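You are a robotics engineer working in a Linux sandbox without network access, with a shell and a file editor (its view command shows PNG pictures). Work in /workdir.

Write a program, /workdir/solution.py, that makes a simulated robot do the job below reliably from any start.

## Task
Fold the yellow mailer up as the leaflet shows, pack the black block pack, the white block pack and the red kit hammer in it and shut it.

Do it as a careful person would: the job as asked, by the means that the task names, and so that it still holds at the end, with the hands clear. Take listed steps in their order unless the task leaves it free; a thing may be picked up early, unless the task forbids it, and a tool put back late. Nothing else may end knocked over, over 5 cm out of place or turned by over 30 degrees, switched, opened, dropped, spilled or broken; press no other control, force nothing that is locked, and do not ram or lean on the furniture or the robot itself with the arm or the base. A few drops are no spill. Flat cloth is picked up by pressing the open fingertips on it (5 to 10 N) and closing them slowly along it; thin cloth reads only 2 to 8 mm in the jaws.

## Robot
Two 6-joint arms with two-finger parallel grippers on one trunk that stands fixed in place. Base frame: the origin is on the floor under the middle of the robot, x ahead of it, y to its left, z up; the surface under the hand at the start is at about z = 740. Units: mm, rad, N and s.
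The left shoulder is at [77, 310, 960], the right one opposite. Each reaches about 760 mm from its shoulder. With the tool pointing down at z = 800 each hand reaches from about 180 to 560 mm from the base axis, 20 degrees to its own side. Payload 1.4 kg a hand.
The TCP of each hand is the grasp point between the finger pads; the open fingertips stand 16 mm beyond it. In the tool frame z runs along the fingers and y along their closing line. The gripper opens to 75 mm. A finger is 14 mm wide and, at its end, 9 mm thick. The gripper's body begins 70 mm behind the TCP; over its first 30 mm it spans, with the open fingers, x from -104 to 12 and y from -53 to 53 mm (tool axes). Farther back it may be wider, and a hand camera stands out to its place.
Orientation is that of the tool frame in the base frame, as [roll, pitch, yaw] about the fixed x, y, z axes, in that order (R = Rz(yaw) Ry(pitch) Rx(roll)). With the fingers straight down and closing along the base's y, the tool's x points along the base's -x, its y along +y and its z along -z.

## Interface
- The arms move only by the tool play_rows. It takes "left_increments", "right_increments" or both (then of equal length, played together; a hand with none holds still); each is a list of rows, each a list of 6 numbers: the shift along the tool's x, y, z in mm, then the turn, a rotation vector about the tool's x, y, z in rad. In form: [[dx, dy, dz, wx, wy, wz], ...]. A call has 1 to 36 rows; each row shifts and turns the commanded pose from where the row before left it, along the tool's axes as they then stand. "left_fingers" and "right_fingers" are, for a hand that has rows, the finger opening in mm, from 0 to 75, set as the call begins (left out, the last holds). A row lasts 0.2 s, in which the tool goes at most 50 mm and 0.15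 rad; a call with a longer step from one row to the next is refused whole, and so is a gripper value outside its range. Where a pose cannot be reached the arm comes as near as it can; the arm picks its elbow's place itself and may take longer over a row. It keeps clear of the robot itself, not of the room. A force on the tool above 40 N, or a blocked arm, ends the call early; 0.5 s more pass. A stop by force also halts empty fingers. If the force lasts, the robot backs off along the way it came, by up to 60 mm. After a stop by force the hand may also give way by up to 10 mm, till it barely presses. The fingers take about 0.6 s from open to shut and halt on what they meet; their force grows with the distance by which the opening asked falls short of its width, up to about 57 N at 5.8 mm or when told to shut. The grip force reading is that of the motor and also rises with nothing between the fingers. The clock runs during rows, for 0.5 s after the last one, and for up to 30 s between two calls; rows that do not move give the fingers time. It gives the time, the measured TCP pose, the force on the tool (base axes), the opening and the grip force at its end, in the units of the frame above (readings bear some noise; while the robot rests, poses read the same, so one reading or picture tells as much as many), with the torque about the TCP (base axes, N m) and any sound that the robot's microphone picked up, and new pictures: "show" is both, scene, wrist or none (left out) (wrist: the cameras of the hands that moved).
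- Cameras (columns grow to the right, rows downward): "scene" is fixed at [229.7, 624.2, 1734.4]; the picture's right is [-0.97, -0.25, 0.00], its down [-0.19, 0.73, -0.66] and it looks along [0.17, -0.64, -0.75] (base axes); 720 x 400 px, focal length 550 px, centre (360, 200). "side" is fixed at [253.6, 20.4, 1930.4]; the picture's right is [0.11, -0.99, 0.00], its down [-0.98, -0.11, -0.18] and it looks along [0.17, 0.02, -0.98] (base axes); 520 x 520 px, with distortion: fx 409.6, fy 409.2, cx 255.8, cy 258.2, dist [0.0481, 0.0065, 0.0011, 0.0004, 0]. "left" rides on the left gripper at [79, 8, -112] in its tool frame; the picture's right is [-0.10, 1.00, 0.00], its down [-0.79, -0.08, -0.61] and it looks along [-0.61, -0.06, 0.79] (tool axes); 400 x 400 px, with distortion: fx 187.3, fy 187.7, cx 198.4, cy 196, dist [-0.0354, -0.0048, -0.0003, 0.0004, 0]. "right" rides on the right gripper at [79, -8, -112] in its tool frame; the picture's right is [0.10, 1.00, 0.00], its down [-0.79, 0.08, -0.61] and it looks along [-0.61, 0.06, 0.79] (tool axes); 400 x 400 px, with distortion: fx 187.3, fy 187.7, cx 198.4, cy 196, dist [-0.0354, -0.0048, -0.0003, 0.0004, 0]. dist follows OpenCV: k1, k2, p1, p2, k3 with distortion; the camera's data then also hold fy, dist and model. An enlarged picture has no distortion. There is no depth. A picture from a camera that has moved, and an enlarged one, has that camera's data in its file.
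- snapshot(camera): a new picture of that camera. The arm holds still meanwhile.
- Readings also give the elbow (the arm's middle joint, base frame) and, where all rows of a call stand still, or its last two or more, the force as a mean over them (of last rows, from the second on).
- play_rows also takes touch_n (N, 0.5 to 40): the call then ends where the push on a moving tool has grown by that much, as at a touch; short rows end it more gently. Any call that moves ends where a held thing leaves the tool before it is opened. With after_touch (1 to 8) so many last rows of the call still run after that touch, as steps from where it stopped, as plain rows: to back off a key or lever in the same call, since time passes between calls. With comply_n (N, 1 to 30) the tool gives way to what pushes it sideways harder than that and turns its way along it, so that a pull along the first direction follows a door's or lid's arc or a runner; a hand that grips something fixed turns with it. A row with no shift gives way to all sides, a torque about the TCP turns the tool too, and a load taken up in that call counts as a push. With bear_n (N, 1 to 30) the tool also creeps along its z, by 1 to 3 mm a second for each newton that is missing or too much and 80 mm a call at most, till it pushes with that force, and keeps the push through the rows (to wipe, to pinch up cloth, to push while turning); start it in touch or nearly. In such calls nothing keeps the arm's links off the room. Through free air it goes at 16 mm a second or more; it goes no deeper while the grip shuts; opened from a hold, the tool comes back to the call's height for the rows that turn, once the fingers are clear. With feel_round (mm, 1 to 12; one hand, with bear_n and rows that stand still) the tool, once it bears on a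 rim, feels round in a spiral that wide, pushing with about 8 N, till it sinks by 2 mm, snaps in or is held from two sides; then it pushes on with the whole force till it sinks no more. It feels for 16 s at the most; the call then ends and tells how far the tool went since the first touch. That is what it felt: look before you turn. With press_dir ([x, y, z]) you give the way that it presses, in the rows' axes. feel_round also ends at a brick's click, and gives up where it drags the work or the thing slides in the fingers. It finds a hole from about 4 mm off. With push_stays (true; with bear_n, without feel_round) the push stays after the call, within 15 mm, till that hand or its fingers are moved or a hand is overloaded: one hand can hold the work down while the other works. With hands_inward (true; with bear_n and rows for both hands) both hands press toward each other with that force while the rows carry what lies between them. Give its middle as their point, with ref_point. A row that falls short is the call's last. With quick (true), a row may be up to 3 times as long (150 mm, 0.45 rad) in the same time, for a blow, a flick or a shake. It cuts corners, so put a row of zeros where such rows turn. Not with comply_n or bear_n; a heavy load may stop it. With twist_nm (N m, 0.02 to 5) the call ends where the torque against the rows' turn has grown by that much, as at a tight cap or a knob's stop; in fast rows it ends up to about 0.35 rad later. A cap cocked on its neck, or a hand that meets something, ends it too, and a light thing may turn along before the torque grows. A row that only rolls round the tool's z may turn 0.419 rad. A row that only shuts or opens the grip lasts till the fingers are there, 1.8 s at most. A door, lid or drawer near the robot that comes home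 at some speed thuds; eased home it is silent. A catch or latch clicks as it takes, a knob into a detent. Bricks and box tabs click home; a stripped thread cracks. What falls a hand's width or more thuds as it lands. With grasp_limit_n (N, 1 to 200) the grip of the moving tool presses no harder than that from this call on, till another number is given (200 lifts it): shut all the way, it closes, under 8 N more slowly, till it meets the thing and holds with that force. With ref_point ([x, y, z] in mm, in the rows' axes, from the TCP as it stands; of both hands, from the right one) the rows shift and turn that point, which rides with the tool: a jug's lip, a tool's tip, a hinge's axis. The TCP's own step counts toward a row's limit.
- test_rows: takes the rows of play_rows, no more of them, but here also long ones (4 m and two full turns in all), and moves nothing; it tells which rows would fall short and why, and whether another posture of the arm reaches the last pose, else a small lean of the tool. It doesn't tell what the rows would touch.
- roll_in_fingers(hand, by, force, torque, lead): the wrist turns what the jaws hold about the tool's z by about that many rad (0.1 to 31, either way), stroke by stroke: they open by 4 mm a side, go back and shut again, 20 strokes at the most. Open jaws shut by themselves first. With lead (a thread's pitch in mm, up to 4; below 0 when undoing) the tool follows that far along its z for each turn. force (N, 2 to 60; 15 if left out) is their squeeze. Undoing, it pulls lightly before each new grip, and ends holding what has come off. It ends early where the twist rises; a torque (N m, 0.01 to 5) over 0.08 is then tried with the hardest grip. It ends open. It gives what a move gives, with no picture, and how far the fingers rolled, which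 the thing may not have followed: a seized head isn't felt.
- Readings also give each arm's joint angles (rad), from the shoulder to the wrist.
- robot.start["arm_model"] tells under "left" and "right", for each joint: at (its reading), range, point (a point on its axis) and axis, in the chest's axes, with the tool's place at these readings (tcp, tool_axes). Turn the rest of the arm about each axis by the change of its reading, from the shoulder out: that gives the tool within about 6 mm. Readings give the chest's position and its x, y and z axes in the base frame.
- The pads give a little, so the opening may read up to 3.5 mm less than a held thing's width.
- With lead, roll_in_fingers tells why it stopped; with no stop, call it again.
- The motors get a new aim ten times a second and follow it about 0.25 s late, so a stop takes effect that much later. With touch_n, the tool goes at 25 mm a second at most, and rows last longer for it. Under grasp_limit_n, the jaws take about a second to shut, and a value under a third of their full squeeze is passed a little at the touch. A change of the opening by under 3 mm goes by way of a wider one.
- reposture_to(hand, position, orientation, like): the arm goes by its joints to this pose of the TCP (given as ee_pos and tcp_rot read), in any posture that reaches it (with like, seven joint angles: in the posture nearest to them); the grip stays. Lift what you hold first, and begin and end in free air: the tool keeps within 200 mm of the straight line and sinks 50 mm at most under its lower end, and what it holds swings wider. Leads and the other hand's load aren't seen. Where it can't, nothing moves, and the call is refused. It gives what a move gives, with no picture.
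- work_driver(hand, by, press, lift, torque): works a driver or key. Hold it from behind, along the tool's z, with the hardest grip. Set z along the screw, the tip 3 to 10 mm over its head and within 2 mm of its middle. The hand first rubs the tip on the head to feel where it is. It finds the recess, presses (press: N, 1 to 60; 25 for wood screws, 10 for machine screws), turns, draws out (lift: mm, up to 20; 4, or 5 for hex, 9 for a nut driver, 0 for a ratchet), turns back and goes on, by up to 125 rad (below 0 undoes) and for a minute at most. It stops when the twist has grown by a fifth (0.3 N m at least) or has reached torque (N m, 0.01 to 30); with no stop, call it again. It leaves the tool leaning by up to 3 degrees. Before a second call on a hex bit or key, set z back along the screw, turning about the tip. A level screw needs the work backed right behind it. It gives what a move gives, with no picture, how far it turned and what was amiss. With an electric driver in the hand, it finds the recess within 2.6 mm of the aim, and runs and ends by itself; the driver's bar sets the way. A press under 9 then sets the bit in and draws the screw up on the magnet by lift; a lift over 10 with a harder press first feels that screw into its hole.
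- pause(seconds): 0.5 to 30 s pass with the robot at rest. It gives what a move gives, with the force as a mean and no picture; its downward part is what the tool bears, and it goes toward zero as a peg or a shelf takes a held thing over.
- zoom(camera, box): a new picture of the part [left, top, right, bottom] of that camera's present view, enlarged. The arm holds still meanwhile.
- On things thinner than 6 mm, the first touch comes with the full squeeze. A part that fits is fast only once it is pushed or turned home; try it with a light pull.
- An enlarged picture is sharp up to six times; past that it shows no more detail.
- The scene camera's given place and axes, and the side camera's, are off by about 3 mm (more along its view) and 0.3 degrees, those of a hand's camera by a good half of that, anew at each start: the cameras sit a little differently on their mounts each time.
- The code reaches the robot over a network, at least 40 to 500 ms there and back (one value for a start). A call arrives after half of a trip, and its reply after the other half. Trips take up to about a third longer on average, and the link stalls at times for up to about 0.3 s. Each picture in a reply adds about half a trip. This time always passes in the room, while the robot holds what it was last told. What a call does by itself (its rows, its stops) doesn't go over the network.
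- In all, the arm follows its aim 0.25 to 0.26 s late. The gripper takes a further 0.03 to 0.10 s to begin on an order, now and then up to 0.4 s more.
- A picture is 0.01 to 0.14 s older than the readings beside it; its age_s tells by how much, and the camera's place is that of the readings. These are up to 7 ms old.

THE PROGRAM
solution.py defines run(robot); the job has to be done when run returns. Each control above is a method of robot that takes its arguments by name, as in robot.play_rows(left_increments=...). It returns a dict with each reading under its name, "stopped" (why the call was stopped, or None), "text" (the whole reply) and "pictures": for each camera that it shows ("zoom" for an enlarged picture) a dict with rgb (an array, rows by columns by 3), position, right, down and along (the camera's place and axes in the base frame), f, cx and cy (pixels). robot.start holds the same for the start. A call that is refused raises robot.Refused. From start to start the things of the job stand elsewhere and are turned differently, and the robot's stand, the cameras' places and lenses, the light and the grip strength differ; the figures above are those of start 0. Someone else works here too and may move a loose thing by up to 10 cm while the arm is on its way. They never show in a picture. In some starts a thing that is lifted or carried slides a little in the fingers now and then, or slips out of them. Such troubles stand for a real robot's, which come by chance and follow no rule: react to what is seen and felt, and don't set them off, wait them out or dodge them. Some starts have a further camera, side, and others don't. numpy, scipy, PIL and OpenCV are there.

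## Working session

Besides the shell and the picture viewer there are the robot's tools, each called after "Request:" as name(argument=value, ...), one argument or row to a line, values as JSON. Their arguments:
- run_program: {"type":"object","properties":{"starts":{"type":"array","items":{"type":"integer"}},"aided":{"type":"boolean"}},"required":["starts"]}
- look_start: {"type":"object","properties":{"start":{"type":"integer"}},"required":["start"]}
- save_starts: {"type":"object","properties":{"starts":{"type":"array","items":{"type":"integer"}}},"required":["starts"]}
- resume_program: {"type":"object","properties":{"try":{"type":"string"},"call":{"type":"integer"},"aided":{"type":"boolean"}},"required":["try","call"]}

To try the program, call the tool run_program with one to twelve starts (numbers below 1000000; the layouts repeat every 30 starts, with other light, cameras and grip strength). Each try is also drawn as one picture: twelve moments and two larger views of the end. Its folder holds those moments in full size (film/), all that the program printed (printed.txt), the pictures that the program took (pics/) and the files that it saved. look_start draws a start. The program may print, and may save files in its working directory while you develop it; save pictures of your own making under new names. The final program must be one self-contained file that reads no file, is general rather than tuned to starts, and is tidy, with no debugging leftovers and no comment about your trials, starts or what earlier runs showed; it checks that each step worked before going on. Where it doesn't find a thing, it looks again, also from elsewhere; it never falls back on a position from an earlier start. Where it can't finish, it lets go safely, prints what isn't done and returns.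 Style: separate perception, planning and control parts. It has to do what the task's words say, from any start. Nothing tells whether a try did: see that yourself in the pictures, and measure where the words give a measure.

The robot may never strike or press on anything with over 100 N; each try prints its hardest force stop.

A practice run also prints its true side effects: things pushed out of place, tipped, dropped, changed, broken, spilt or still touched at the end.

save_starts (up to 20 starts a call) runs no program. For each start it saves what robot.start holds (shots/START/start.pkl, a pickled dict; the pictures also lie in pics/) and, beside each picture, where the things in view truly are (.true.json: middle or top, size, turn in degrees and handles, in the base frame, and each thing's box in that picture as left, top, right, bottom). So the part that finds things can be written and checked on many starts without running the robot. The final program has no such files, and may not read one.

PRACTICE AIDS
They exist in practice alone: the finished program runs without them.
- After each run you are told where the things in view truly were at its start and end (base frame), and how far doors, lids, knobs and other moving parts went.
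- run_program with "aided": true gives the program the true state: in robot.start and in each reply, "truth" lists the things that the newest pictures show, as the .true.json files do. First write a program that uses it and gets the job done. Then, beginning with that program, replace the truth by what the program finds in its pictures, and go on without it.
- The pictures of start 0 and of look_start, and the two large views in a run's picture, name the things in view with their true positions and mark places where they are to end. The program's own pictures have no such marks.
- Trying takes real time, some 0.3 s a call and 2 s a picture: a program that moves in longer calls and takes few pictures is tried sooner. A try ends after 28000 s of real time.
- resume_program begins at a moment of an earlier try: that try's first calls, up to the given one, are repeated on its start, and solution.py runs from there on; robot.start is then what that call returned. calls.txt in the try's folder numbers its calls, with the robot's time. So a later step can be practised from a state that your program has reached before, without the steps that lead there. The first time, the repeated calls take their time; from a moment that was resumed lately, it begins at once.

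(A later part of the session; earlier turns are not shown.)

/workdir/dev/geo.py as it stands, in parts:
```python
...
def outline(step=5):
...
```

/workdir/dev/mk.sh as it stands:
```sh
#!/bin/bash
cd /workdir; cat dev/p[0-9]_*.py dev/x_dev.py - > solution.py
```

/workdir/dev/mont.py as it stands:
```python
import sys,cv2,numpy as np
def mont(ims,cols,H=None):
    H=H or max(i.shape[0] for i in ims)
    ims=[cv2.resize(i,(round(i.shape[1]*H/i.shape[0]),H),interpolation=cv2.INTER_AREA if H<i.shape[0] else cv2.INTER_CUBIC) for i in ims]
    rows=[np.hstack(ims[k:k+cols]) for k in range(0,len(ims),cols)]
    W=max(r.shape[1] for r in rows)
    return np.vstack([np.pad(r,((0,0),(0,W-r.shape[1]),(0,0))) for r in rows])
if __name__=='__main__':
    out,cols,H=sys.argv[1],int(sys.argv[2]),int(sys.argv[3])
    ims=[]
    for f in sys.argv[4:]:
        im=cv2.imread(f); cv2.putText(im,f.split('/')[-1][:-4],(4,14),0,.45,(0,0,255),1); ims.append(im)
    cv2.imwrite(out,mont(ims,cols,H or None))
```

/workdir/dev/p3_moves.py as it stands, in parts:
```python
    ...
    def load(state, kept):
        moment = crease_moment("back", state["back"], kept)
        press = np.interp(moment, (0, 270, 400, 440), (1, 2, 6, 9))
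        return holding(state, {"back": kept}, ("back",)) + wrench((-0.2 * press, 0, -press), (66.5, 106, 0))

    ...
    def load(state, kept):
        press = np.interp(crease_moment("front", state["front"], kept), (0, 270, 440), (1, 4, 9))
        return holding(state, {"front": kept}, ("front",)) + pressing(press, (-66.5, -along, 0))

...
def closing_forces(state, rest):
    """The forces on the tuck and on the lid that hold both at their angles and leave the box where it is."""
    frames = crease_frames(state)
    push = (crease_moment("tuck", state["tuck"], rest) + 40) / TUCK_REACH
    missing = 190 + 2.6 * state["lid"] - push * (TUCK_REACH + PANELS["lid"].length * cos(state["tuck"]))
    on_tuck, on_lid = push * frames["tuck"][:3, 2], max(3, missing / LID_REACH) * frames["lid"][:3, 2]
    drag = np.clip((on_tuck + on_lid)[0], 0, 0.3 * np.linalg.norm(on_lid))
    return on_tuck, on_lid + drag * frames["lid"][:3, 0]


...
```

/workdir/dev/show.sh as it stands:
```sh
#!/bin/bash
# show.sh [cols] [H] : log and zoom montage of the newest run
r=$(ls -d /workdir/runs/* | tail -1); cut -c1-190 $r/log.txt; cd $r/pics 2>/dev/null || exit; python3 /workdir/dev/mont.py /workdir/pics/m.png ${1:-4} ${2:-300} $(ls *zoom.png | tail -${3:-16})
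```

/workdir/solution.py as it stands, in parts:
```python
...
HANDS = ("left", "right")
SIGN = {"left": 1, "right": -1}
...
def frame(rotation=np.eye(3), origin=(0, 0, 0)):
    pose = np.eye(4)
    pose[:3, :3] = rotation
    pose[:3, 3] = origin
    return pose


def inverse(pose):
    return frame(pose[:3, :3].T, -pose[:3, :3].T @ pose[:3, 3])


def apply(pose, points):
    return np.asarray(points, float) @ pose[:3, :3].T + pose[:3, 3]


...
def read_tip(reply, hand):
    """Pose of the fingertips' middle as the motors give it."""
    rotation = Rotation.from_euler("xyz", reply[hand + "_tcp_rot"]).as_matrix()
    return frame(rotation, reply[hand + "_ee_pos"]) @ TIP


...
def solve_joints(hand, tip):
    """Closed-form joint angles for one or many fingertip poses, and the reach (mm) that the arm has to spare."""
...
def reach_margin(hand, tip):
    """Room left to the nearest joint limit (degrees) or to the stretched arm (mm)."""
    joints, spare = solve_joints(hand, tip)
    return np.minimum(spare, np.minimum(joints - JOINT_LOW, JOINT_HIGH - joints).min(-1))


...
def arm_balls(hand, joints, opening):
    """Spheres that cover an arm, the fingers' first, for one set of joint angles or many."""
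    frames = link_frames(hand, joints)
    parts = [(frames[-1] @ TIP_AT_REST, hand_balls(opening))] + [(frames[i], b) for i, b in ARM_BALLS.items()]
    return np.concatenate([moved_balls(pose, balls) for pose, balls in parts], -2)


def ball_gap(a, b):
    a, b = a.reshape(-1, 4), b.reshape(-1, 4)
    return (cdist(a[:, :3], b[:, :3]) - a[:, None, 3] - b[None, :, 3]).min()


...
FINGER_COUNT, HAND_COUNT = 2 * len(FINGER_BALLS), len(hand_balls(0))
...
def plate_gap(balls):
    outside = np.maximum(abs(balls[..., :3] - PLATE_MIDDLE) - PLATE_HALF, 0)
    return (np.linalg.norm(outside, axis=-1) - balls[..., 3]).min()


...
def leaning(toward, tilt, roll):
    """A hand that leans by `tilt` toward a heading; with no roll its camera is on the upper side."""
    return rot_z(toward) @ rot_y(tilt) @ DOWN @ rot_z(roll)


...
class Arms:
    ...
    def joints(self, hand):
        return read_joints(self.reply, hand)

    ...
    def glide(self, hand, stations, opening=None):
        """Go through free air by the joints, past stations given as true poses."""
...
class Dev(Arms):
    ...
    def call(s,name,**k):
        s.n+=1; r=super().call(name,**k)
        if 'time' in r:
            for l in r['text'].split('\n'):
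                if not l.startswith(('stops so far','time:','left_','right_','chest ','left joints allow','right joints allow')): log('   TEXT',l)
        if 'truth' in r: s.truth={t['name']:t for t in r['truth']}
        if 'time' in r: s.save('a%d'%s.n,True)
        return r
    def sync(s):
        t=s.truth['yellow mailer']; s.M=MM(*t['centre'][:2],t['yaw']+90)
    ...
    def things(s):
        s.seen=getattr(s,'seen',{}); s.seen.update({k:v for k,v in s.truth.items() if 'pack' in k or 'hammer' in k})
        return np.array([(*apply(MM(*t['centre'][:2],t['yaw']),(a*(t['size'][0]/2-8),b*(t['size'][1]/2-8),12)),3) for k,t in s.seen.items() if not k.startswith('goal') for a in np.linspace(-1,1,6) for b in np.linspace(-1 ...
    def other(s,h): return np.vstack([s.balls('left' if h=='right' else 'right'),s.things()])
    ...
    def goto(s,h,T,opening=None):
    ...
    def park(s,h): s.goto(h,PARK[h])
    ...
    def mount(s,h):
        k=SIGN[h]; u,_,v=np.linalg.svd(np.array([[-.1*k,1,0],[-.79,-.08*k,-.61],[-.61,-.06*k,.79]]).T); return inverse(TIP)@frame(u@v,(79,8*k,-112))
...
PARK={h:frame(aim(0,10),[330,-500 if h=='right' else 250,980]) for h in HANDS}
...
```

Request:
resume_program(
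  try="082_start0",
  call=409,
  aided=true,
)

```text
start 0: the program ran to its end; ended at 1110 s after 34 calls; force stops 0; side effects: none; picture: runs/084_start0/film.png
truly, at the start (base frame, mm): yellow mailer middle [382.0, -214.0, 741.0], turned -98.0 degrees; black block pack middle [414.0, 159.0, 756.0], turned -121.0 degrees; yellow mailer inside top [386.0, -214.0, 743.0], turned -98.0 degrees; white block pack middle [490.0, 122.0, 756.0], turned -118.0 degrees; red kit hammer middle [605.0, 65.0, 756.0], turned -26.0 degrees; black two-by-six brick middle [374.0, 441.0, 746.0], turned -91.0 degrees; black two-by-six brick middle [324.0, 438.0, 746.0], turned 92.0 degrees; yellow two-by-two brick middle [423.0, 453.0, 746.0], turned 95.0 degrees; white base plate middle [380.0, 579.0, 742.0], turned -88.0 degrees; black two-by-four brick middle [426.0, 395.0, 746.0], turned 86.0 degrees; yellow mailer front wall middle [282.0, -200.0, 741.0], turned to 0.0 degrees (shut 90.0, open 0.0); black two-by-four brick middle [374.0, 364.0, 746.0], turned 88.0 degrees; black two-by-four brick middle [324.0, 362.0, 746.0], turned -90.0 degrees; yellow mailer left front ear middle [302.0, -66.0, 741.0], turned to -0.0 degrees (shut 90.0, open 0.0); yellow mailer left outer wall middle [403.0, -71.0, 741.0], turned to 0.0 degrees (shut 90.0, open 0.0); black two-by-four brick middle [420.0, 329.0, 746.0], turned -88.0 degrees
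truly, at the end (base frame, mm): yellow mailer middle [419.0, -102.0, 741.0], turned -90.0 degrees; black block pack middle [414.0, 160.0, 756.0], turned -121.0 degrees; yellow mailer inside top [423.0, -102.0, 743.0], turned -90.0 degrees; white block pack middle [490.0, 122.0, 756.0], turned -118.0 degrees; red kit hammer middle [605.0, 66.0, 756.0], turned -26.0 degrees; black two-by-four brick middle [324.0, 362.0, 746.0], turned -90.0 degrees; black two-by-four brick middle [420.0, 329.0, 746.0], turned -88.0 degrees; black two-by-four brick middle [374.0, 364.0, 746.0], turned 88.0 degrees; black two-by-four brick middle [426.0, 395.0, 746.0], turned 86.0 degrees; yellow mailer left wall top middle [419.0, 3.0, 813.0], turned to 77.3 degrees (shut 90.0, open 0.0); black two-by-six brick middle [324.0, 438.0, 746.0], turned 92.0 degrees; black two-by-six brick middle [374.0, 441.0, 746.0], turned -91.0 degrees; yellow mailer left front ear middle [382.0, 3.0, 776.0], turned to 89.6 degrees (shut 90.0, open 0.0); yellow mailer left outer wall middle [419.0, 6.0, 777.0], turned to 89.7 degrees (shut 90.0, open 0.0); yellow two-by-two brick middle [423.0, 453.0, 746.0], turned 95.0 degrees; yellow mailer left inner wall middle [419.0, -1.0, 779.0], turned to 102.0 degrees (shut 90.0, open 0.0)
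truly, parts that move: yellow mailer front wall turns from 90 (shut) to 0 (open) degrees: 0 at the start, 0 to 89.8 on the way, 89.2 at the end; yellow mailer left front ear turns from 90 (shut) to 0 (open) degrees: -0 at the start, -0 to 89.6 on the way, 89.6 at the end; yellow mailer left outer wall turns from 90 (shut) to 0 (open) degrees: 0 at the start, 0 to 89.7 on the way, 89.7 at the end; yellow mailer left lid wing turns from 90 (shut) to 0 (open) degrees: 93.1 at the start, 93 to 93.1 on the way, 93 at the end; yellow mailer left wall top turns from 90 (shut) to 0 (open) degrees: 77.6 at the start, 77.3 to 77.6 on the way, 77.3 at the end; yellow mailer left inner wall turns from 90 (shut) to 0 (open) degrees: 101.7 at the start, 101.7 to 102 on the way, 102 at the end; yellow mailer tuck flap turns from 90 (shut) to 0 (open) degrees: 51 at the start, 51 to 114.6 on the way, 88.7 at the end; yellow mailer lid turns from 90 (shut) to 0 (open) degrees: 1.2 at the start, 1.2 to 91 on the way, 91 at the end
saved entered at call 431
saved shut at call 443
```

```bash
cd /workdir; dev/show.sh 3 300 6
```

```text
  fit [ 104   43 -110  160   30  -80] 7
  fit [-82  47 -80] 8
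412 lower l [ 37   2 226] err [ 6  2 -4] 0deg f [-1.5  0.8  0.6] w 0.0 | [419, -98, 741, 0, 0] tf=57 l=5
    lid -1 want 0 61 extra -0.4
413 lower l [  1   3 210] err [ 4  3 -3] 1deg f [-1.   0.1 -0.9] w 0.0 | [416, -99, 741, 0, 0] tf=66 l=9 bw=88
    lid 9 want 12 67 extra -0.5
414 lower l [-30   3 188] err [ 4  3 -3] 1deg f [-1.1  0.  -1.9] w 0.0 | [414, -100, 741, 0, 0] tf=75 l=19 lwt=77 liw=101 bw=91
    lid 20 want 26 71 extra -0.5
415 lower l [-59   4 159] err [-1  4 -2] 1deg f [ 0.6 -0.7 -3.4] w 0.0 | [414, -100, 741, 0, 0] l=36
    lid 38 want 39 74 extra -0.5
416 lower l [-67   4 144] err [-3  4 -5] 2deg f [ 0.7 -0.5 -2.8] w 0.0 | [414, -100, 741, 0, 0] l=42
    lid 44 want 44 75 extra -0.5
417 lower l [-67   4 145] err [-3  4 -4] 2deg f [ 0.8 -0.6 -3.1] w 0.0 | [414, -100, 741, 0, 0] 
    lid 44 want 44 75 extra -0.5
420 steady r [ 41  -2 105] err [-3 -2 -5] 1deg f [-0.1  0.2 -1.5] w 0.0 | [415, -100, 741, 0, 0] 
lid 44
421 fold l [-65   5 132] err [-3  5 -5] 2deg f [ 3.6 -0.3 -3.5] w 0.0 | [415, -100, 741, 0, 0] tf=86 l=46
421 fold r [ 38  -2 104] err [-4 -2 -4] 1deg f [-1.9  0.2 -0.7] w 0.0 | [415, -100, 741, 0, 0] 
    lid 48 want 46 85 extra -0.9
422 fold l [-55   4 126] err [5 4 0] 1deg f [ 4.7 -0.1 -3.1] w 0.0 | [422, -100, 741, 1, 0] tf=96 l=48
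422 fold r [ 41  -1 106] err [ 0 -1 -1] 1deg f [-3.1  0.3 -1.5] w 0.0 | [422, -100, 741, 1, 0] 
    lid 49 want 48 100 extra -1.1
423 fold l [-46   3 123] err [9 3 6] 2deg f [ 6.2 -0.3 -2.6] w 0.0 | [422, -100, 741, 1, 0] tf=114
423 fold r [ 40  -2 104] err [ 0 -2 -3] 1deg f [-6.4  0.2 -5. ] w 0.0 | [422, -100, 741, 1, 0] 
    lid 49 want 50 114 extra -1.5
424 fold l [-46   2 123] err [8 2 7] 2deg f [ 6.3 -0.2 -2.7] w 0.0 | [422, -100, 741, 1, 0] 
424 fold r [ 39  -1 104] err [-1 -1 -3] 1deg f [-6.1 -0.  -4.6] w 0.0 | [422, -100, 741, 1, 0] 
    lid 49 want 50 114 extra -1.9
426 enter l [-50   2 115] err [ 9  2 10] 2deg f [ 7.1 -0.5 -2.9] w 0.0 | [422, -100, 741, 1, 0] l=52
426 enter r [ 37  -1 101] err [ 1 -1 -3] 1deg f [-6.3  0.1 -5. ] w 0.0 | [422, -100, 741, 1, 0] 
    lid 54 want 56 114 extra -2.0
427 enter l [-54   2 102] err [ 8  2 11] 1deg f [ 7.9 -0.8 -2.8] w 0.0 | [422, -100, 741, 1, 0] l=59
427 enter r [34 -1 98] err [ 1 -1 -2] 1deg f [-6.7  0.3 -5.6] w 0.0 | [422, -100, 741, 1, 0] 
    lid 60 want 62 114 extra -2.0
428 enter l [-57   2  87] err [7 2 9] 1deg f [ 8.  -0.8 -1.7] w 0.0 | [422, -100, 741, 1, 0] l=67
428 enter r [32 -2 92] err [ 2 -2 -4] 2deg f [-6.5  0.2 -6.2] w 0.0 | [422, -100, 741, 1, 0] 
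    lid 68 want 68 114 extra -2.0
429 enter l [-57   2  87] err [7 2 9] 1deg f [ 8.  -0.8 -1.7] w 0.0 | [422, -100, 741, 1, 0] 
429 enter r [32 -2 92] err [ 2 -2 -4] 2deg f [-6.5  0.2 -6.2] w 0.0 | [422, -100, 741, 1, 0] 
    lid 68 want 68 114 extra -2.0
lid 79
lid 82 [419, -102, 741, 0, 0] tf=98 l=79
  fit [130  25  90] 8
439 shut l [-50   9  66] err [-3  9 -9] 3deg f [-0.3 -0.5 -7. ] w 0.0 | [418, -102, 741, 0, 0] l=91 tf=88
440 end l [-45   3 138] err [ 2  3 -7] 1deg f [-0.6  0.7  2. ] w 0.0 | [419, -102, 741, 0, 0] 
lid -90
```

View /workdir/pics/m.png

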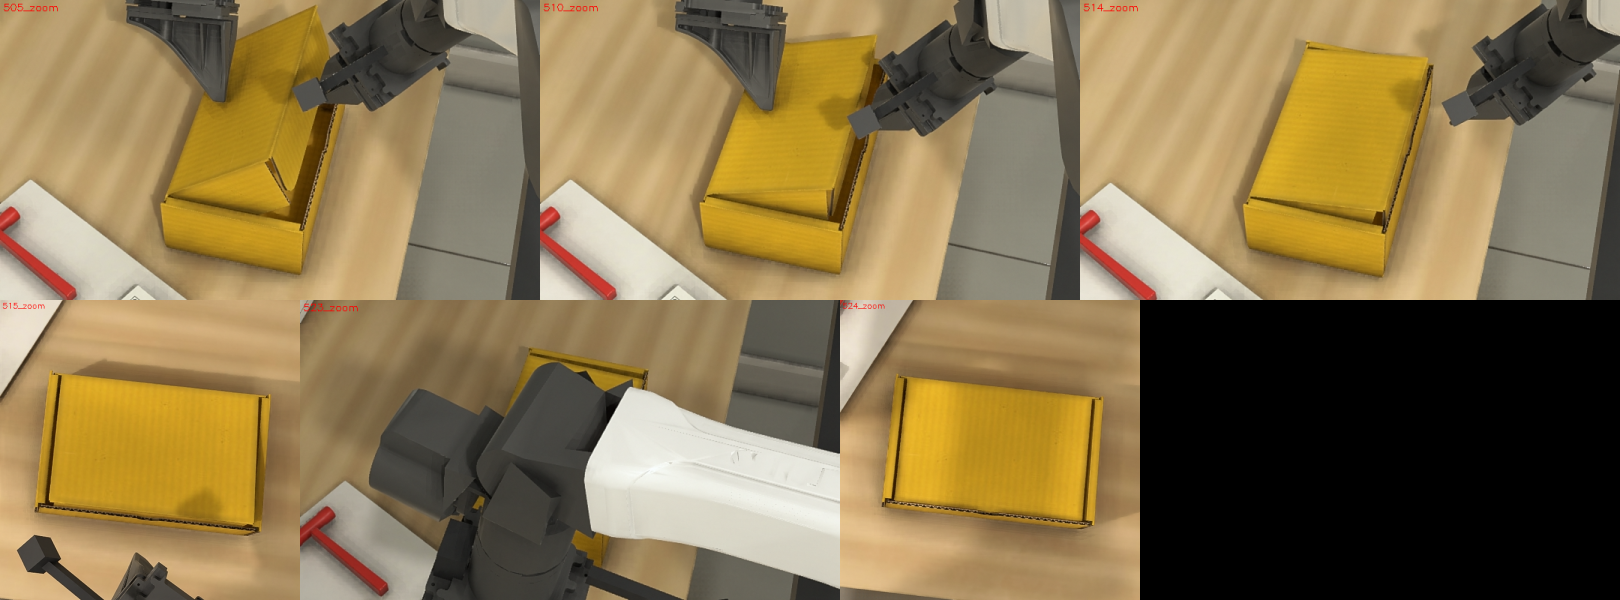

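```bash
cd /workdir
sed -i 's/missing = 190 + 2.6/missing = 125 + 2.6/' dev/p3_moves.py; cat dev/geo.py; grep -n "def calibrate" -A32 dev/x_exp.py; cat dev/cam.py; ls shots/0 shots/0/pics; cat shots/0/pics/*left.json
```

```text
import numpy as np, cv2
from scipy.spatial.transform import Rotation as Rot
from scipy.optimize import least_squares
from scipy.ndimage import map_coordinates
np.set_printoptions(precision=2,suppress=True,linewidth=200)
DOWN=np.diag([-1.,1,-1])
def Rz(a): return Rot.from_euler('z',a,degrees=True).as_matrix()
def Ry(a): return Rot.from_euler('y',a,degrees=True).as_matrix()
def Rx(a): return Rot.from_euler('x',a,degrees=True).as_matrix()
def TT(R=np.eye(3),p=(0,0,0)):
    T=np.eye(4);T[:3,:3]=R;T[:3,3]=p;return T
def inv(T): return TT(T[:3,:3].T,-T[:3,:3].T@T[:3,3])
def ap(T,P): return np.asarray(P)@T[:3,:3].T+T[:3,3]
def about(p,a,ang):
    R=Rot.from_rotvec(np.array(a,float)*ang).as_matrix(); return TT(R,np.array(p)-R@p)
SIDE={'left':1,'right':-1}
JP=np.array([[60,0,-41],[80,0,0],[80,0,264],[325,0,324],[364.5,0,250],[325,0,214.7]],float)
JA=np.array([[0,0,1],[0,1,0],[0,1,0],[0,1,0],[1,0,0],[0,0,1]],float)
def joints(r,h):
    q=np.array(r[h+'_joint angles'])[[0,1,3,4,5,6]]-np.array([0,0,1,1,1,0])*np.pi/2; s=SIDE[h]
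    return q*[-s,1,1,1,s,s]
def chain(h,q):
    T=TT(p=[0,300*SIDE[h],960]); out=[]
    for i in range(6): T=T@about(JP[i],JA[i],q[i]); out.append(T)
    return out
def fk(h,q): return chain(h,q)[-1]@TT(DOWN,[281,0,83.7])
def tool(r,h): return TT(Rot.from_euler('xyz',r[h+'_tcp_rot']).as_matrix(),r[h+'_ee_pos'])
def camT(c): 
    R=np.array([c['right'],c['down'],c['along']]).T; u,_,v=np.linalg.svd(R); return TT(u@v,c['position'])
def pix(c,Q):
    x,y=Q[...,0]/Q[...,2],Q[...,1]/Q[...,2]
    if 'dist' in c:
        k1,k2,p1,p2,k3=c['dist']; r=np.minimum(x*x+y*y,3); g=1+k1*r+k2*r*r+k3*r**3
        x,y=x*g+2*p1*x*y+p2*(r+2*x*x),y*g+p1*(r+2*y*y)+2*p2*x*y
    return np.stack([c['f']*x+c['cx'],c.get('fy',c['f'])*y+c['cy']],-1)
HALF=[(-137.7,11),(-137.7,106),(-135.5,106),(-133,143),(-119.5,167.5),(-74,167.5),(-69.7,163.5),None,(-68.2,168),(-68.2,180.2),(-64,180.2),(-61,255.3),(-48,255.3),None,(-22,255.3),(22,255.3),None,(48,255.3),(61,255.3),(64,180.2),(68.2,180.2),(68.2,168),None,(69.7,163.5),(74,167.5),(119.5,167.5),(133,143),(135.3,110),None,(142,104),(144.5,113),(152.5,128),(171,145),(194.5,159),(239,159),(260,98),(267.3,98),None,(268,92.7),(310,92.7),(319,91),(326,86),(330.7,79),(332.5,70),(332.5,0)]
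def outline(step=5):
    P=[];N=[]
    segs=[(a,b) for a,b in zip(HALF,HALF[1:]) if a and b]
    for s in (-1,1):
        o=[(21,99.7),(49,99.7),(49,104.3),(21,104.3)]
        q=[(s*u,v) for u,v in o][::s]
        segs+=[(q[0],q[1]),(q[2],q[3]),(q[1],q[2]),(q[3],q[0])]
    for a,b in segs:
        a=np.array(a,float);b=np.array(b,float);L=np.linalg.norm(b-a);n=max(1,int(L/step));d=(b-a)/L
        for t in (np.arange(n)+.5)/n:
            for s in(1,-1):
                p=a+t*(b-a); P.append([p[0],s*p[1],2.8]); N.append([-d[1],s*d[0],0])
    return np.array(P),np.array(N)
def yellow(rgb):
    f=rgb.astype(np.float32); return (f[...,0]+f[...,1])/2-f[...,2]
def ymask(rgb):
    f=cv2.GaussianBlur(rgb.astype(np.float32),(0,0),.7); return (f[...,2]<.5*f[...,1])&(f[...,0]>60)&(f[...,1]>.62*f[...,0])&(f[...,1]<f[...,0])
def delta(x): return TT(Rot.from_rotvec(x[3:6]).as_matrix(),x[:3])
def edgefit(c,T,ranges=(25,14,8,4,3,2)):
    """T: mailer->camera"""
    P,N=outline(); Y=cv2.GaussianBlur(yellow(c['rgb']),(0,0),.7); H,W=Y.shape; Mk=ymask(c['rgb']).astype(np.float32); G=c['rgb'].astype(np.float32).max(2)
    for rg in ranges:
        Q=ap(T,P); uv=pix(c,Q); n=pix(c,ap(T,P+N*.5))-uv; t=pix(c,ap(T,P+np.cross(N,[0,0,1])*.5))-uv
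        t/=np.linalg.norm(t,axis=1)[:,None]; m=np.stack([-t[:,1],t[:,0]],1); m*=np.sign((m*n).sum(1))[:,None]
        ok=(Q[:,2]>30)&(uv[:,0]>3)&(uv[:,0]<W-4)&(uv[:,1]>3)&(uv[:,1]<H-4)
        if 'self' in c: ok[ok]&=~c['self'][uv[ok,1].astype(int),uv[ok,0].astype(int)]
        s=np.arange(-rg,rg+.01,.25); S=uv[:,None]+s[None,:,None]*m[:,None]
        def at(I,o): return map_coordinates(I,[S[...,1]+o*m[:,None,1],S[...,0]+o*m[:,None,0]],order=1,mode='nearest')
        g=(at(Y,-.75)-at(Y,.75))*at(Mk,-2)
        if 'self' in c: g*=1-at(c['self'].astype(np.float32),0)
        k=(g*np.exp(-.5*(s/rg)**2)).argmax(1); i=np.arange(len(k)); ok&=g[i,k]>14
        for _ in range(6):
            k=np.clip(k,1,len(s)-2); k=k+(g[i,k+1]>g[i,k])*1-(g[i,k-1]>g[i,k])*1
        k=np.clip(k,1,len(s)-2); w=np.maximum(g-.6*g[i,k][:,None],0)*(abs(s[None]-s[k][:,None])<1.6)
        e=uv+m*((w*s).sum(1)/(w.sum(1)+1e-9))[:,None]
        f=lambda x:((pix(c,ap(T@delta(x*[1,1,1,.01,.01,.01]),P[ok]))-e[ok])*m[ok]).sum(1)
        r=least_squares(f,np.zeros(6),loss='cauchy',f_scale=max(.3,rg/8)); T=T@delta(r.x*[1,1,1,.01,.01,.01])
    return T,r.fun,ok,uv
74:    def calibrate(s):
75-        s.cams={c:s.r['pictures'][c] for c in('scene','side')}
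76-        t=[t for t in s.r['truth'] if t['name']=='yellow mailer'][0]; s.M=frame(rot_z(t['yaw']+90),[*t['centre'][:2],740])
77-        sm={}
78-        for h in('right','left'):
79-            b=np.array([60,300*SIGN[h]]); views=[]; shots=[]
80-            for (u,v,z,tilt,side,roll) in [(90,0,150,10,0,0),(70,60,120,25,20,50),(70,-60,120,25,-20,-50),(100,0,100,35,0,0),(40,-50,130,10,20,-60),(40,50,130,10,-20,60)]:
81-                p=apply(s.M,(u,v+(60 if h=='left' else 0),z)); d=p[:2]-b; az=np.degrees(np.arctan2(d[1],d[0]))
82-                while True:
83-                    T=frame(rot_z(az)@rot_y(-tilt)@rot_x(side)@rot_z(roll)@DOWN,p)
84-                    if reach_margin(h,T)>15 or tilt>60: break
85-                    tilt+=3
86-                s.move(**{h:inverse(s.M)@T}); c=s.call('snapshot',camera=h)['pictures'][h]; shots.append((s.r,c))
87-            mx=np.max([c['rgb'].max(2) for r,c in shots],0); mask=cv2.dilate((mx<110).astype(np.uint8),np.ones((9,9)))>0
88-            for r,c in shots:
89-                c['self']=mask; T0=inverse(geo.camT(c))@s.M; best=None; P,N=geo.outline(); Mk=cv2.GaussianBlur(geo.ymask(c['rgb']).astype(np.float32),(0,0),2)
90-                for a in range(-9,10):
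91-                  for bb in range(-9,10):
92-                   for g in (-3,0,3):
93-                    T=frame(rot_x(a)@rot_y(bb)@rot_z(g))@T0
94-                    i=geo.pix(c,apply(T,P-N*5));o=geo.pix(c,apply(T,P+N*5))
95-                    sc=(map_coordinates(Mk,i.T[::-1],order=1,mode='nearest')-map_coordinates(Mk,o.T[::-1],order=1,mode='nearest')).sum()
96-                    if best is None or sc>best[0]: best=(sc,T)
97-                T,res,ok,uv=geo.edgefit(c,best[1],(12,8,6,4,3,2,2))
98-                views.append((read_joints(r,h),inverse(read_tip(r,h))@geo.camT(c),s.M@inverse(T)))
99-            print(h,s.err[h].fit(views),s.err[h].values)
100-            s.goal[h]=s.err[h].true_tip(solve_joints(h,s.cmd[h])[0])
101-            s.move(**{h:inverse(s.M)@frame(aim(-20*-SIGN[h]*0,10),[330,-450 if h=='right' else 200,960])})
102-def HF(o,d):
103-    d=np.array([*d,0.]); return frame(np.array([d,np.cross(UP,d),UP]).T,(*o,0))
104-HFS={'front':HF((-66.5,0),(-1,0)),'back':HF((66.5,0),(1,0)),'right':HF((0,-108),(0,-1)),'left':HF((0,108),(0,1))}
105-def tool(H,x,y,z,lean=0,cam=1,off=0,side=0):
106-    """fingertip pose in hinge frame H; lean>0 points inward; cam=+1: camera toward +y; off: the point (x,y,z) lies that far outward of the middle; side>0 points toward +y"""
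import numpy as np,cv2,json
def load(p):
    d=json.load(open(p+'.json')); d={k:(np.array(v) if isinstance(v,list) else v) for k,v in d.items()}
    d['rgb']=cv2.imread(p+'.png')[:,:,::-1]; return d
def proj(c,P):
    Q=(np.asarray(P,float)-c['position'])@np.array([c['right'],c['down'],c['along']]).T
    x,y=Q[...,0]/Q[...,2],Q[...,1]/Q[...,2]
    if 'dist' in c:
        k1,k2,p1,p2,k3=c['dist']; r=x*x+y*y; g=1+k1*r+k2*r*r+k3*r**3
        x,y=x*g+2*p1*x*y+p2*(r+2*x*x),y*g+p1*(r+2*y*y)+2*p2*x*y
    return np.stack([c['f']*x+c['cx'],c.get('fy',c['f'])*y+c['cy']],-1)
def rect(c,O,ex,ey,xr,yr,s):
    xs=np.arange(xr[0],xr[1],1/s); ys=np.arange(yr[0],yr[1],1/s)
    X,Y=np.meshgrid(xs,ys); P=np.array(O)+X[...,None]*np.array(ex)+Y[...,None]*np.array(ey)
    uv=proj(c,P).astype(np.float32)
    return cv2.remap(np.ascontiguousarray(c['rgb'][:,:,::-1]),uv[...,0],uv[...,1],cv2.INTER_CUBIC)
def grid(im,xr,yr,s,d=20):
    im=im.copy(); o=im.copy()
    for x in range(int(np.ceil(xr[0]/d))*d,xr[1],d):
        cv2.line(o,(int((x-xr[0])*s),0),(int((x-xr[0])*s),im.shape[0]),(255,0,0),1); cv2.putText(im,str(x),(int((x-xr[0])*s)+2,12),0,.4,(0,0,0),1);cv2.putText(o,str(x),(int((x-xr[0])*s)+2,12),0,.4,(0,0,0),1)
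    for y in range(int(np.ceil(yr[0]/d))*d,yr[1],d):
        cv2.line(o,(0,int((y-yr[0])*s)),(im.shape[1],int((y-yr[0])*s)),(255,0,0),1); cv2.putText(im,str(y),(2,int((y-yr[0])*s)-2),0,.4,(0,0,0),1);cv2.putText(o,str(y),(2,int((y-yr[0])*s)-2),0,.4,(0,0,0),1)
    return cv2.addWeighted(im,.75,o,.25,0)
shots/0:
pics
start.pkl

shots/0/pics:
000_left.json
000_left.png
000_left.true.json
000_right.json
000_right.png
000_right.true.json
000_scene.json
000_scene.png
000_scene.true.json
000_side.json
000_side.png
000_side.true.json
{"position": [270.6, 499.8, 1066.5], "right": [0.0952, 0.9953, 0.0187], "down": [0.7866, -0.0866, 0.6114], "along": [0.6101, -0.0434, -0.7911], "f": 187.3, "cx": 198.4, "cy": 196.0, "fy": 187.7, "dist": [-0.0354, -0.0048, -0.0003, 0.0004, 0], "model": "radial", "age_s": 0.045}
```

```bash
cd /workdir; python3 dev/mont.py pics/m.png 3 330 $(for i in 1 4 7 9 12 15 17 18 19; do echo shots/$i/pics/000_scene.png; done); python3 - <<'E'
import json
t=json.load(open('/workdir/shots/3/pics/000_scene.true.json'))
print(type(t), len(t)); 
for x in (t if isinstance(t,list) else t.get('things',t))[:6]: print(x)
import pickle; s=pickle.load(open('/workdir/shots/3/start.pkl','rb')); print(s.keys(), s['pictures']['scene'].keys())
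E
```

```text
<class 'dict'> 2
{'name': 'yellow mailer', 'centre': [330.0, -202.0, 741.0], 'size': [216.0, 133.0, 3.0], 'yaw': -95.0, 'tilt': 0, 'foot_top_z': [740.0, 743.0], 'box': [277, 223, 411, 344]}
{'name': 'black block pack', 'centre': [358.0, 154.0, 756.0], 'size': [88.0, 54.0, 17.0], 'yaw': -68.0, 'tilt': 0, 'foot_top_z': [748.0, 765.0], 'box': [250, 148, 277, 175]}
{'name': 'yellow mailer inside', 'top': [334.0, -203.0, 743.0], 'size': [172.0, 106.0], 'yaw': -95.0}
{'name': 'white block pack', 'centre': [433.0, 193.0, 756.0], 'size': [88.0, 54.0, 17.0], 'yaw': -64.0, 'tilt': 0, 'foot_top_z': [748.0, 765.0], 'box': [259, 123, 295, 151]}
{'name': 'red kit hammer', 'centre': [547.0, 252.0, 756.0], 'size': [120.0, 58.0, 16.0], 'yaw': 27.0, 'tilt': 1, 'foot_top_z': [747.0, 764.0], 'box': [290, 89, 326, 118]}
{'name': 'yellow mailer back wall', 'centre': [432.0, -211.0, 741.0], 'moves': 'turns', 'axis': [-0.08, -1.0, 0.0], 'pivot': [396.0, -208.0, 741.0], 'now': -0.0, 'shut_open': [90.0, 0.0], 'box': [343, 210, 444, 304]}
dict_keys(['stopped', 'text', 'time', 'left_ee_pos', 'left_tcp_rot', 'left_wrist_force', 'left_torque', 'left_width', 'left_gripper_force', 'left_joint angles', 'left_elbow', 'right_ee_pos', 'right_tcp_rot', 'right_wrist_force', 'right_torque', 'right_width', 'right_gripper_force', 'right_joint angles', 'right_elbow', 'chest position', 'chest axes', 'pictures', 'arm_model']) dict_keys(['position', 'right', 'down', 'along', 'f', 'cx', 'cy', 'age_s', 'rgb'])
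```

View /workdir/pics/m.png

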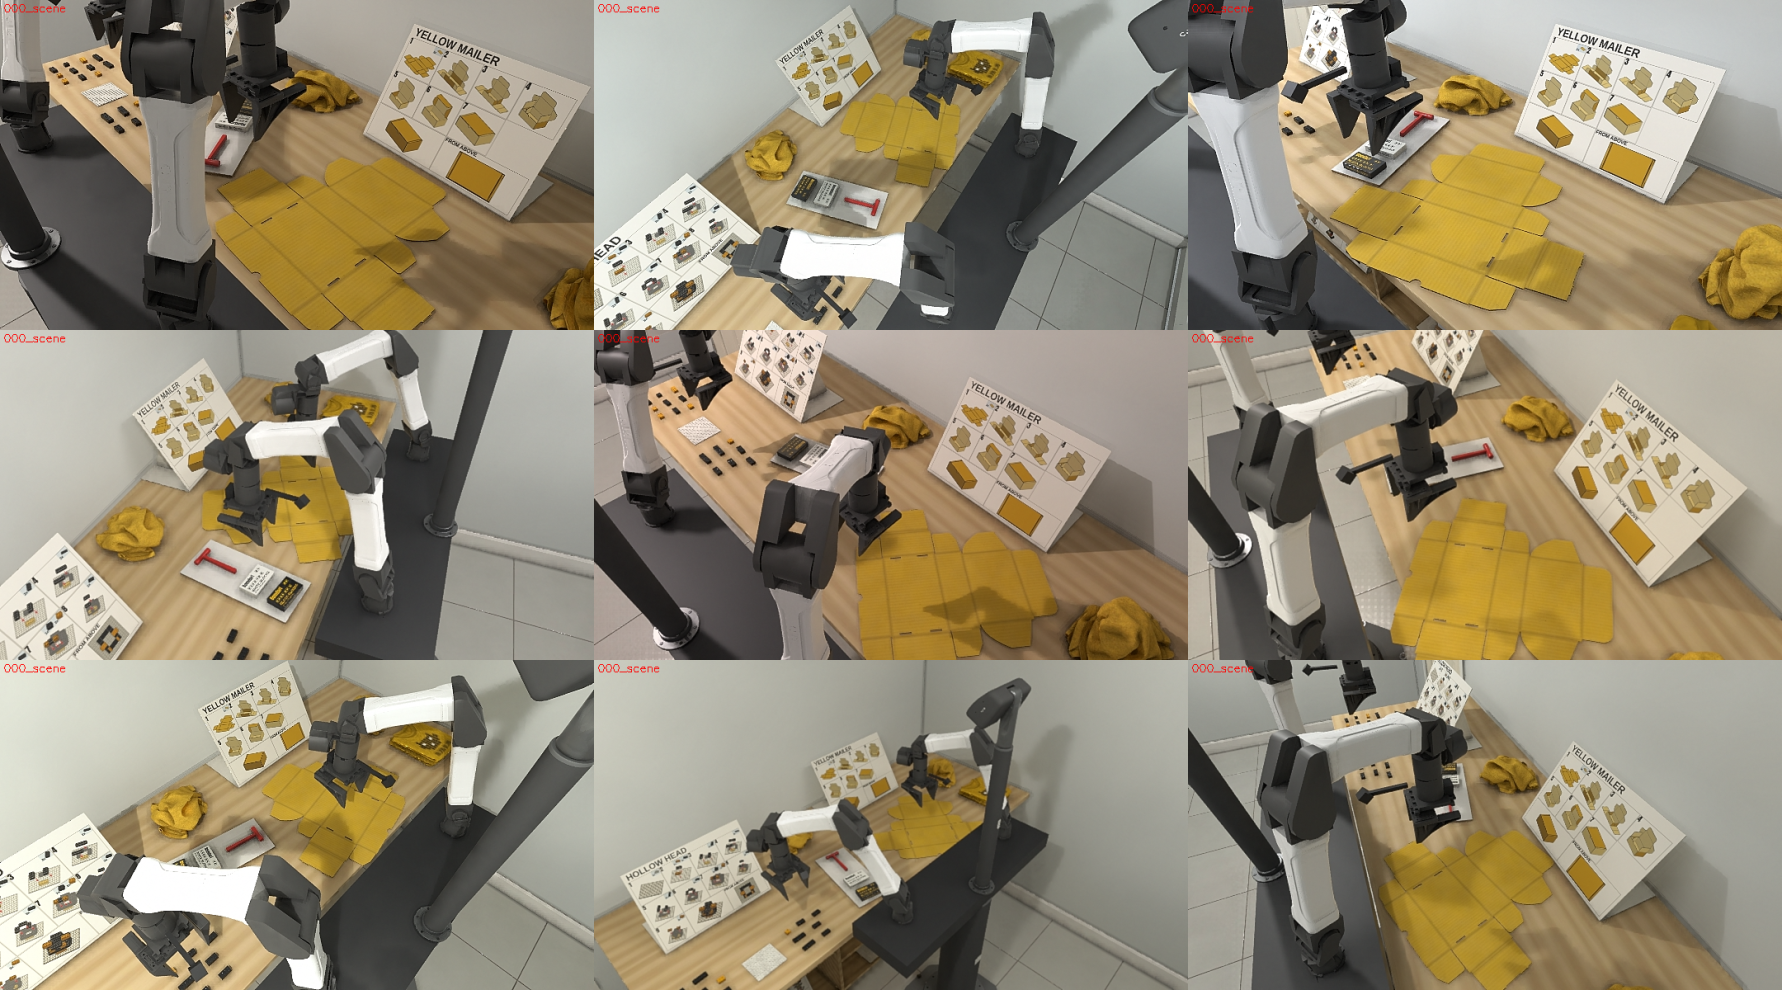

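```bash
cd /workdir; python3 - <<'E'
import json,numpy as np
for i in range(20):
    a=json.load(open(f'shots/{i}/pics/000_scene.json')); b=json.load(open(f'shots/{i}/pics/000_side.json'))
    print(i,np.round(a['position']),a['f'],'dist' in a,'|',np.round(b['position']),np.round(b['along'],2),round(b['f']),b['cx'])
E
dev/mk.sh <<'E'
def run(robot):
    d=Dev(robot); d.sync(); d.things(); rng=np.random.default_rng(1); P,N=geo.outline(); out=[]
    for h in HANDS: d.glide(h,[PARK[h]])
    for h in HANDS:
        T=[]; k=SIGN[h]
        while len(T)<42:
            p=(rng.uniform(280,520),d.M[1,3]+rng.uniform(-200,150)+(100 if k>0 else 0),rng.uniform(830,960)); t=frame(leaning(rng.uniform(0,360),60*rng.uniform()**.7,rng.uniform(0,360)),p)
            if reach_margin(h,t)<12: continue
            B=arm_balls(h,solve_joints(h,t)[0],75)
            if (B[:,2]-B[:,3]).min()<805 or B[:,0].max()>600 or B[:HAND_COUNT,1].min()<-500 or plate_gap(B[:HAND_COUNT])<30 or ball_gap(B,d.other(h))<50: continue
            q=apply(inverse(t@d.mount(h))@d.M,P); uv=q[:,:2]/q[:,2:]
            if ((q[:,2]>0)&(abs(uv[:,0])<1)&(uv[:,1]>-1)&(uv[:,1]<.1)).mean()<.35: continue
            T.append(t)
        while T:
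            q=d.joints(h); t=T.pop(int(np.argmin([abs(solve_joints(h,x)[0]-q).max() for x in T])))
            try: d.goto(h,t,75)
            except RuntimeError: d.command[h]=d.command[h]; continue
            c=robot.snapshot(camera=h)['pictures'][h]
            out.append(dict(h=h,q=d.joints(h),cmd=solve_joints(h,d.command[h])[0],tip=read_tip(d.reply,h),c=c,M=d.M))
        d.park(h)
    pickle.dump(out,open('views.pkl','wb'))
E
sed -i "s/        if 'time' in r: s.save('a%d'%s.n,True)/        pass/" solution.py
```

```text
0 [ 230.  624. 1734.] 549.5 False | [ 254.   20. 1930.] [ 0.17  0.02 -0.98] 410 255.8
1 [ -64. -666. 1424.] 549.5 False | [ 151.  337. 1846.] [ 0.27 -0.39 -0.88] 549 255.8
2 [ 787.  726. 1603.] 549.5 False | [ 235.  110. 1900.] [ 0.2  -0.01 -0.98] 460 255.8
3 [ 1.000e+00 -6.890e+02  1.476e+03] 549.5 False | [ 228.  -38. 1845.] [ 0.19  0.02 -0.98] 488 255.8
4 [  99.  451. 1709.] 365.6 False | [  15.   32. 2164.] [ 0.35 -0.06 -0.94] 695 255.8
5 [  66.  516. 1671.] 396.5 False | [ 663.  -63. 1919.] [-0.11 -0.06 -0.99] 446 255.8
6 [  13. -708. 1366.] 549.5 False | [ 657.  -91. 1832.] [-0.09  0.15 -0.99] 395 255.8
7 [ -41. -741. 1390.] 549.5 False | [ 245.   91. 1892.] [ 0.21 -0.15 -0.97] 437 255.8
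8 [ 580.  827. 1461.] 547.3 False | [ 172.   82. 1902.] [ 0.26 -0.15 -0.95] 535 255.8
9 [  19.  947. 1713.] 549.5 False | [ 238.   49. 1856.] [ 0.16  0.   -0.99] 463 255.8
10 [ 659.  702. 1617.] 549.5 False | [  46.  354. 2157.] [ 0.3  -0.32 -0.9 ] 695 255.8
11 [ 142.  565. 1719.] 381.5 False | [ 861.    3. 1875.] [-0.32 -0.19 -0.93] 494 255.8
12 [  -6. -570. 1700.] 529.6 False | [ 225.  106. 1962.] [ 0.24 -0.02 -0.97] 452 255.8
13 [ 191. -577. 1643.] 503.0 False | [ 268.  -12. 1843.] [ 0.11  0.02 -0.99] 462 255.8
14 [ 363. -689. 1612.] 516.8 False | [ 274.   74. 1907.] [ 0.17 -0.01 -0.99] 456 255.8
15 [ 218. -722. 1618.] 527.0 False | [ 237.   31. 1916.] [ 0.19  0.02 -0.98] 447 255.8
16 [ 142. -684. 1499.] 549.5 False | [ 740.  -91. 1826.] [-0.23  0.15 -0.96] 451 255.8
17 [ -27.  466. 1693.] 427.6 False | [ -35.   48. 2184.] [ 0.35 -0.04 -0.94] 695 255.8
18 [-603. 1057. 2002.] 549.5 False | [ 203.  344. 1899.] [ 0.14 -0.36 -0.92] 576 255.8
19 [ 242. -678. 1528.] 399.4 False | [ 343.  129. 1886.] [ 0.03 -0.11 -0.99] 437 255.8
```

Request:
run_program(
  starts=[0,3],
  aided=true,
)

```text
start 0: the program ran to its end; ended at 195 s after 172 calls; force stops 0; side effects: none; picture: runs/085_start0/film.png
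truly, at the start (base frame, mm): yellow mailer middle [382.0, -214.0, 741.0], turned -98.0 degrees; black block pack middle [414.0, 159.0, 756.0], turned -121.0 degrees; yellow mailer inside top [386.0, -214.0, 743.0], turned -98.0 degrees; white block pack middle [490.0, 122.0, 756.0], turned -118.0 degrees; red kit hammer middle [605.0, 65.0, 756.0], turned -26.0 degrees; black two-by-six brick middle [374.0, 441.0, 746.0], turned -91.0 degrees; black two-by-six brick middle [324.0, 438.0, 746.0], turned 92.0 degrees; yellow two-by-two brick middle [423.0, 453.0, 746.0], turned 95.0 degrees; white base plate middle [380.0, 579.0, 742.0], turned -88.0 degrees; black two-by-four brick middle [426.0, 395.0, 746.0], turned 86.0 degrees; yellow mailer front wall middle [282.0, -200.0, 741.0], turned to 0.0 degrees (shut 90.0, open 0.0); black two-by-four brick middle [374.0, 364.0, 746.0], turned 88.0 degrees; black two-by-four brick middle [324.0, 362.0, 746.0], turned -90.0 degrees; yellow mailer left front ear middle [302.0, -66.0, 741.0], turned to -0.0 degrees (shut 90.0, open 0.0); yellow mailer left outer wall middle [403.0, -71.0, 741.0], turned to 0.0 degrees (shut 90.0, open 0.0); black two-by-four brick middle [420.0, 329.0, 746.0], turned -88.0 degrees
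truly, at the end (base frame, mm): yellow mailer middle [382.0, -214.0, 741.0], turned -98.0 degrees; black block pack middle [414.0, 159.0, 756.0], turned -121.0 degrees; yellow mailer inside top [386.0, -214.0, 743.0], turned -98.0 degrees; white block pack middle [490.0, 122.0, 756.0], turned -118.0 degrees; red kit hammer middle [605.0, 65.0, 756.0], turned -26.0 degrees; yellow mailer right inner wall middle [351.0, -433.0, 741.0], turned to 0.0 degrees (shut 90.0, open 0.0); yellow mailer right wall top middle [357.0, -395.0, 741.0], turned to 0.0 degrees (shut 90.0, open 0.0); black two-by-four brick middle [324.0, 362.0, 746.0], turned -90.0 degrees; black two-by-four brick middle [420.0, 329.0, 746.0], turned -88.0 degrees; black two-by-four brick middle [374.0, 364.0, 746.0], turned 88.0 degrees; yellow mailer right outer wall middle [362.0, -356.0, 741.0], turned to 0.0 degrees (shut 90.0, open 0.0); yellow mailer right front ear middle [264.0, -333.0, 741.0], turned to -0.0 degrees (shut 90.0, open 0.0); black two-by-four brick middle [426.0, 395.0, 746.0], turned 86.0 degrees; yellow mailer right back ear middle [463.0, -362.0, 741.0], turned to 0.0 degrees (shut 90.0, open 0.0); black two-by-six brick middle [324.0, 438.0, 746.0], turned 92.0 degrees; black two-by-six brick middle [374.0, 441.0, 746.0], turned -91.0 degrees
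truly, parts that move: yellow mailer front wall turns from 90 (shut) to 0 (open) degrees: 0 at the start, 0 to 0 on the way, 0 at the end; yellow mailer left front ear turns from 90 (shut) to 0 (open) degrees: -0 at the start, -0 to -0 on the way, -0 at the end; yellow mailer left outer wall turns from 90 (shut) to 0 (open) degrees: 0 at the start, 0 to 0 on the way, 0 at the end; yellow mailer left wall top turns from 90 (shut) to 0 (open) degrees: 0 at the start, 0 to 0 on the way, 0 at the end; yellow mailer right front ear turns from 90 (shut) to 0 (open) degrees: -0 at the start, -0 to -0 on the way, -0 at the end; yellow mailer left inner wall turns from 90 (shut) to 0 (open) degrees: 0 at the start, 0 to 0 on the way, 0 at the end; yellow mailer back wall turns from 90 (shut) to 0 (open) degrees: -0 at the start, -0 to -0 on the way, -0 at the end; yellow mailer right inner wall turns from 90 (shut) to 0 (open) degrees: 0 at the start, 0 to 0 on the way, 0 at the end

start 3: the program ran to its end; ended at 190 s after 172 calls; force stops 0; side effects: none; picture: runs/085_start3/film.png
truly, at the start (base frame, mm): yellow mailer middle [330.0, -202.0, 741.0], turned -95.0 degrees; black block pack middle [358.0, 154.0, 756.0], turned -68.0 degrees; yellow mailer inside top [334.0, -203.0, 743.0], turned -95.0 degrees; white block pack middle [433.0, 193.0, 756.0], turned -64.0 degrees; red kit hammer middle [547.0, 252.0, 756.0], turned 27.0 degrees; yellow mailer back wall middle [432.0, -211.0, 741.0], turned to -0.0 degrees (shut 90.0, open 0.0); yellow mailer front wall middle [229.0, -194.0, 741.0], turned to 0.0 degrees (shut 90.0, open 0.0); yellow mailer left outer wall middle [342.0, -59.0, 741.0], turned to 0.0 degrees (shut 90.0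, open 0.0); yellow mailer left back ear middle [441.0, -76.0, 741.0], turned to 0.0 degrees (shut 90.0, open 0.0); yellow mailer right outer wall middle [318.0, -346.0, 741.0], turned to 0.0 degrees (shut 90.0, open 0.0); yellow mailer right back ear middle [420.0, -345.0, 741.0], turned to 0.0 degrees (shut 90.0, open 0.0); yellow mailer left front ear middle [241.0, -60.0, 741.0], turned to -0.0 degrees (shut 90.0, open 0.0); yellow mailer left wall top middle [345.0, -20.0, 741.0], turned to 0.0 degrees (shut 90.0, open 0.0); yellow mailer lid middle [532.0, -219.0, 741.0], turned to -0.0 degrees (shut 90.0, open 0.0); yellow mailer right front ear middle [219.0, -329.0, 741.0], turned to -0.0 degrees (shut 90.0, open 0.0); yellow mailer right wall top middle [315.0, -385.0, 741.0], turned to 0.0 degrees (shut 90.0, open 0.0)
truly, at the end (base frame, mm): yellow mailer middle [330.0, -202.0, 741.0], turned -95.0 degrees; black block pack middle [358.0, 154.0, 756.0], turned -68.0 degrees; yellow mailer inside top [334.0, -203.0, 743.0], turned -95.0 degrees; white block pack middle [433.0, 193.0, 756.0], turned -64.0 degrees; red kit hammer middle [547.0, 252.0, 756.0], turned 27.0 degrees; yellow mailer right inner wall middle [312.0, -423.0, 741.0], turned to 0.0 degrees (shut 90.0, open 0.0); yellow mailer right wall top middle [315.0, -385.0, 741.0], turned to 0.0 degrees (shut 90.0, open 0.0); black two-by-four brick middle [370.0, 379.0, 746.0], turned -88.0 degrees; yellow mailer right outer wall middle [318.0, -346.0, 741.0], turned to 0.0 degrees (shut 90.0, open 0.0); order board middle [469.0, 211.0, 744.0], turned -63.0 degrees; black two-by-four brick middle [324.0, 414.0, 746.0], turned 88.0 degrees; black two-by-four brick middle [274.0, 412.0, 746.0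], turned -90.0 degrees; yellow mailer right back ear middle [420.0, -345.0, 741.0], turned to 0.0 degrees (shut 90.0, open 0.0); folded yellow t-shirt middle [370.0, -705.0, 771.0], turned -89.0 degrees; folded yellow t-shirt middle [380.0, -701.0, 750.0], turned -91.0 degrees; yellow mailer right front ear middle [219.0, -329.0, 741.0], turned to -0.0 degrees (shut 90.0, open 0.0)
truly, parts that move: yellow mailer back wall turns from 90 (shut) to 0 (open) degrees: -0 at the start, -0 to -0 on the way, -0 at the end; yellow mailer front wall turns from 90 (shut) to 0 (open) degrees: 0 at the start, 0 to 0 on the way, 0 at the end; yellow mailer left outer wall turns from 90 (shut) to 0 (open) degrees: 0 at the start, 0 to 0 on the way, 0 at the end; yellow mailer left back ear turns from 90 (shut) to 0 (open) degrees: 0 at the start, 0 to 0 on the way, 0 at the end; yellow mailer right outer wall turns from 90 (shut) to 0 (open) degrees: 0 at the start, 0 to 0 on the way, 0 at the end; yellow mailer right back ear turns from 90 (shut) to 0 (open) degrees: 0 at the start, 0 to 0 on the way, 0 at the end; yellow mailer left front ear turns from 90 (shut) to 0 (open) degrees: -0 at the start, -0 to -0 on the way, -0 at the end; yellow mailer left wall top turns from 90 (shut) to 0 (open) degrees: 0 at the start, 0 to 0 on the way, 0 at the end
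```

```bash
cd /workdir; ls -d runs/* | tail -2; for r in $(ls -d runs/* | tail -2); do head -c 600 $r/log.txt; done
```

```text
runs/085_start0
runs/085_start3
```

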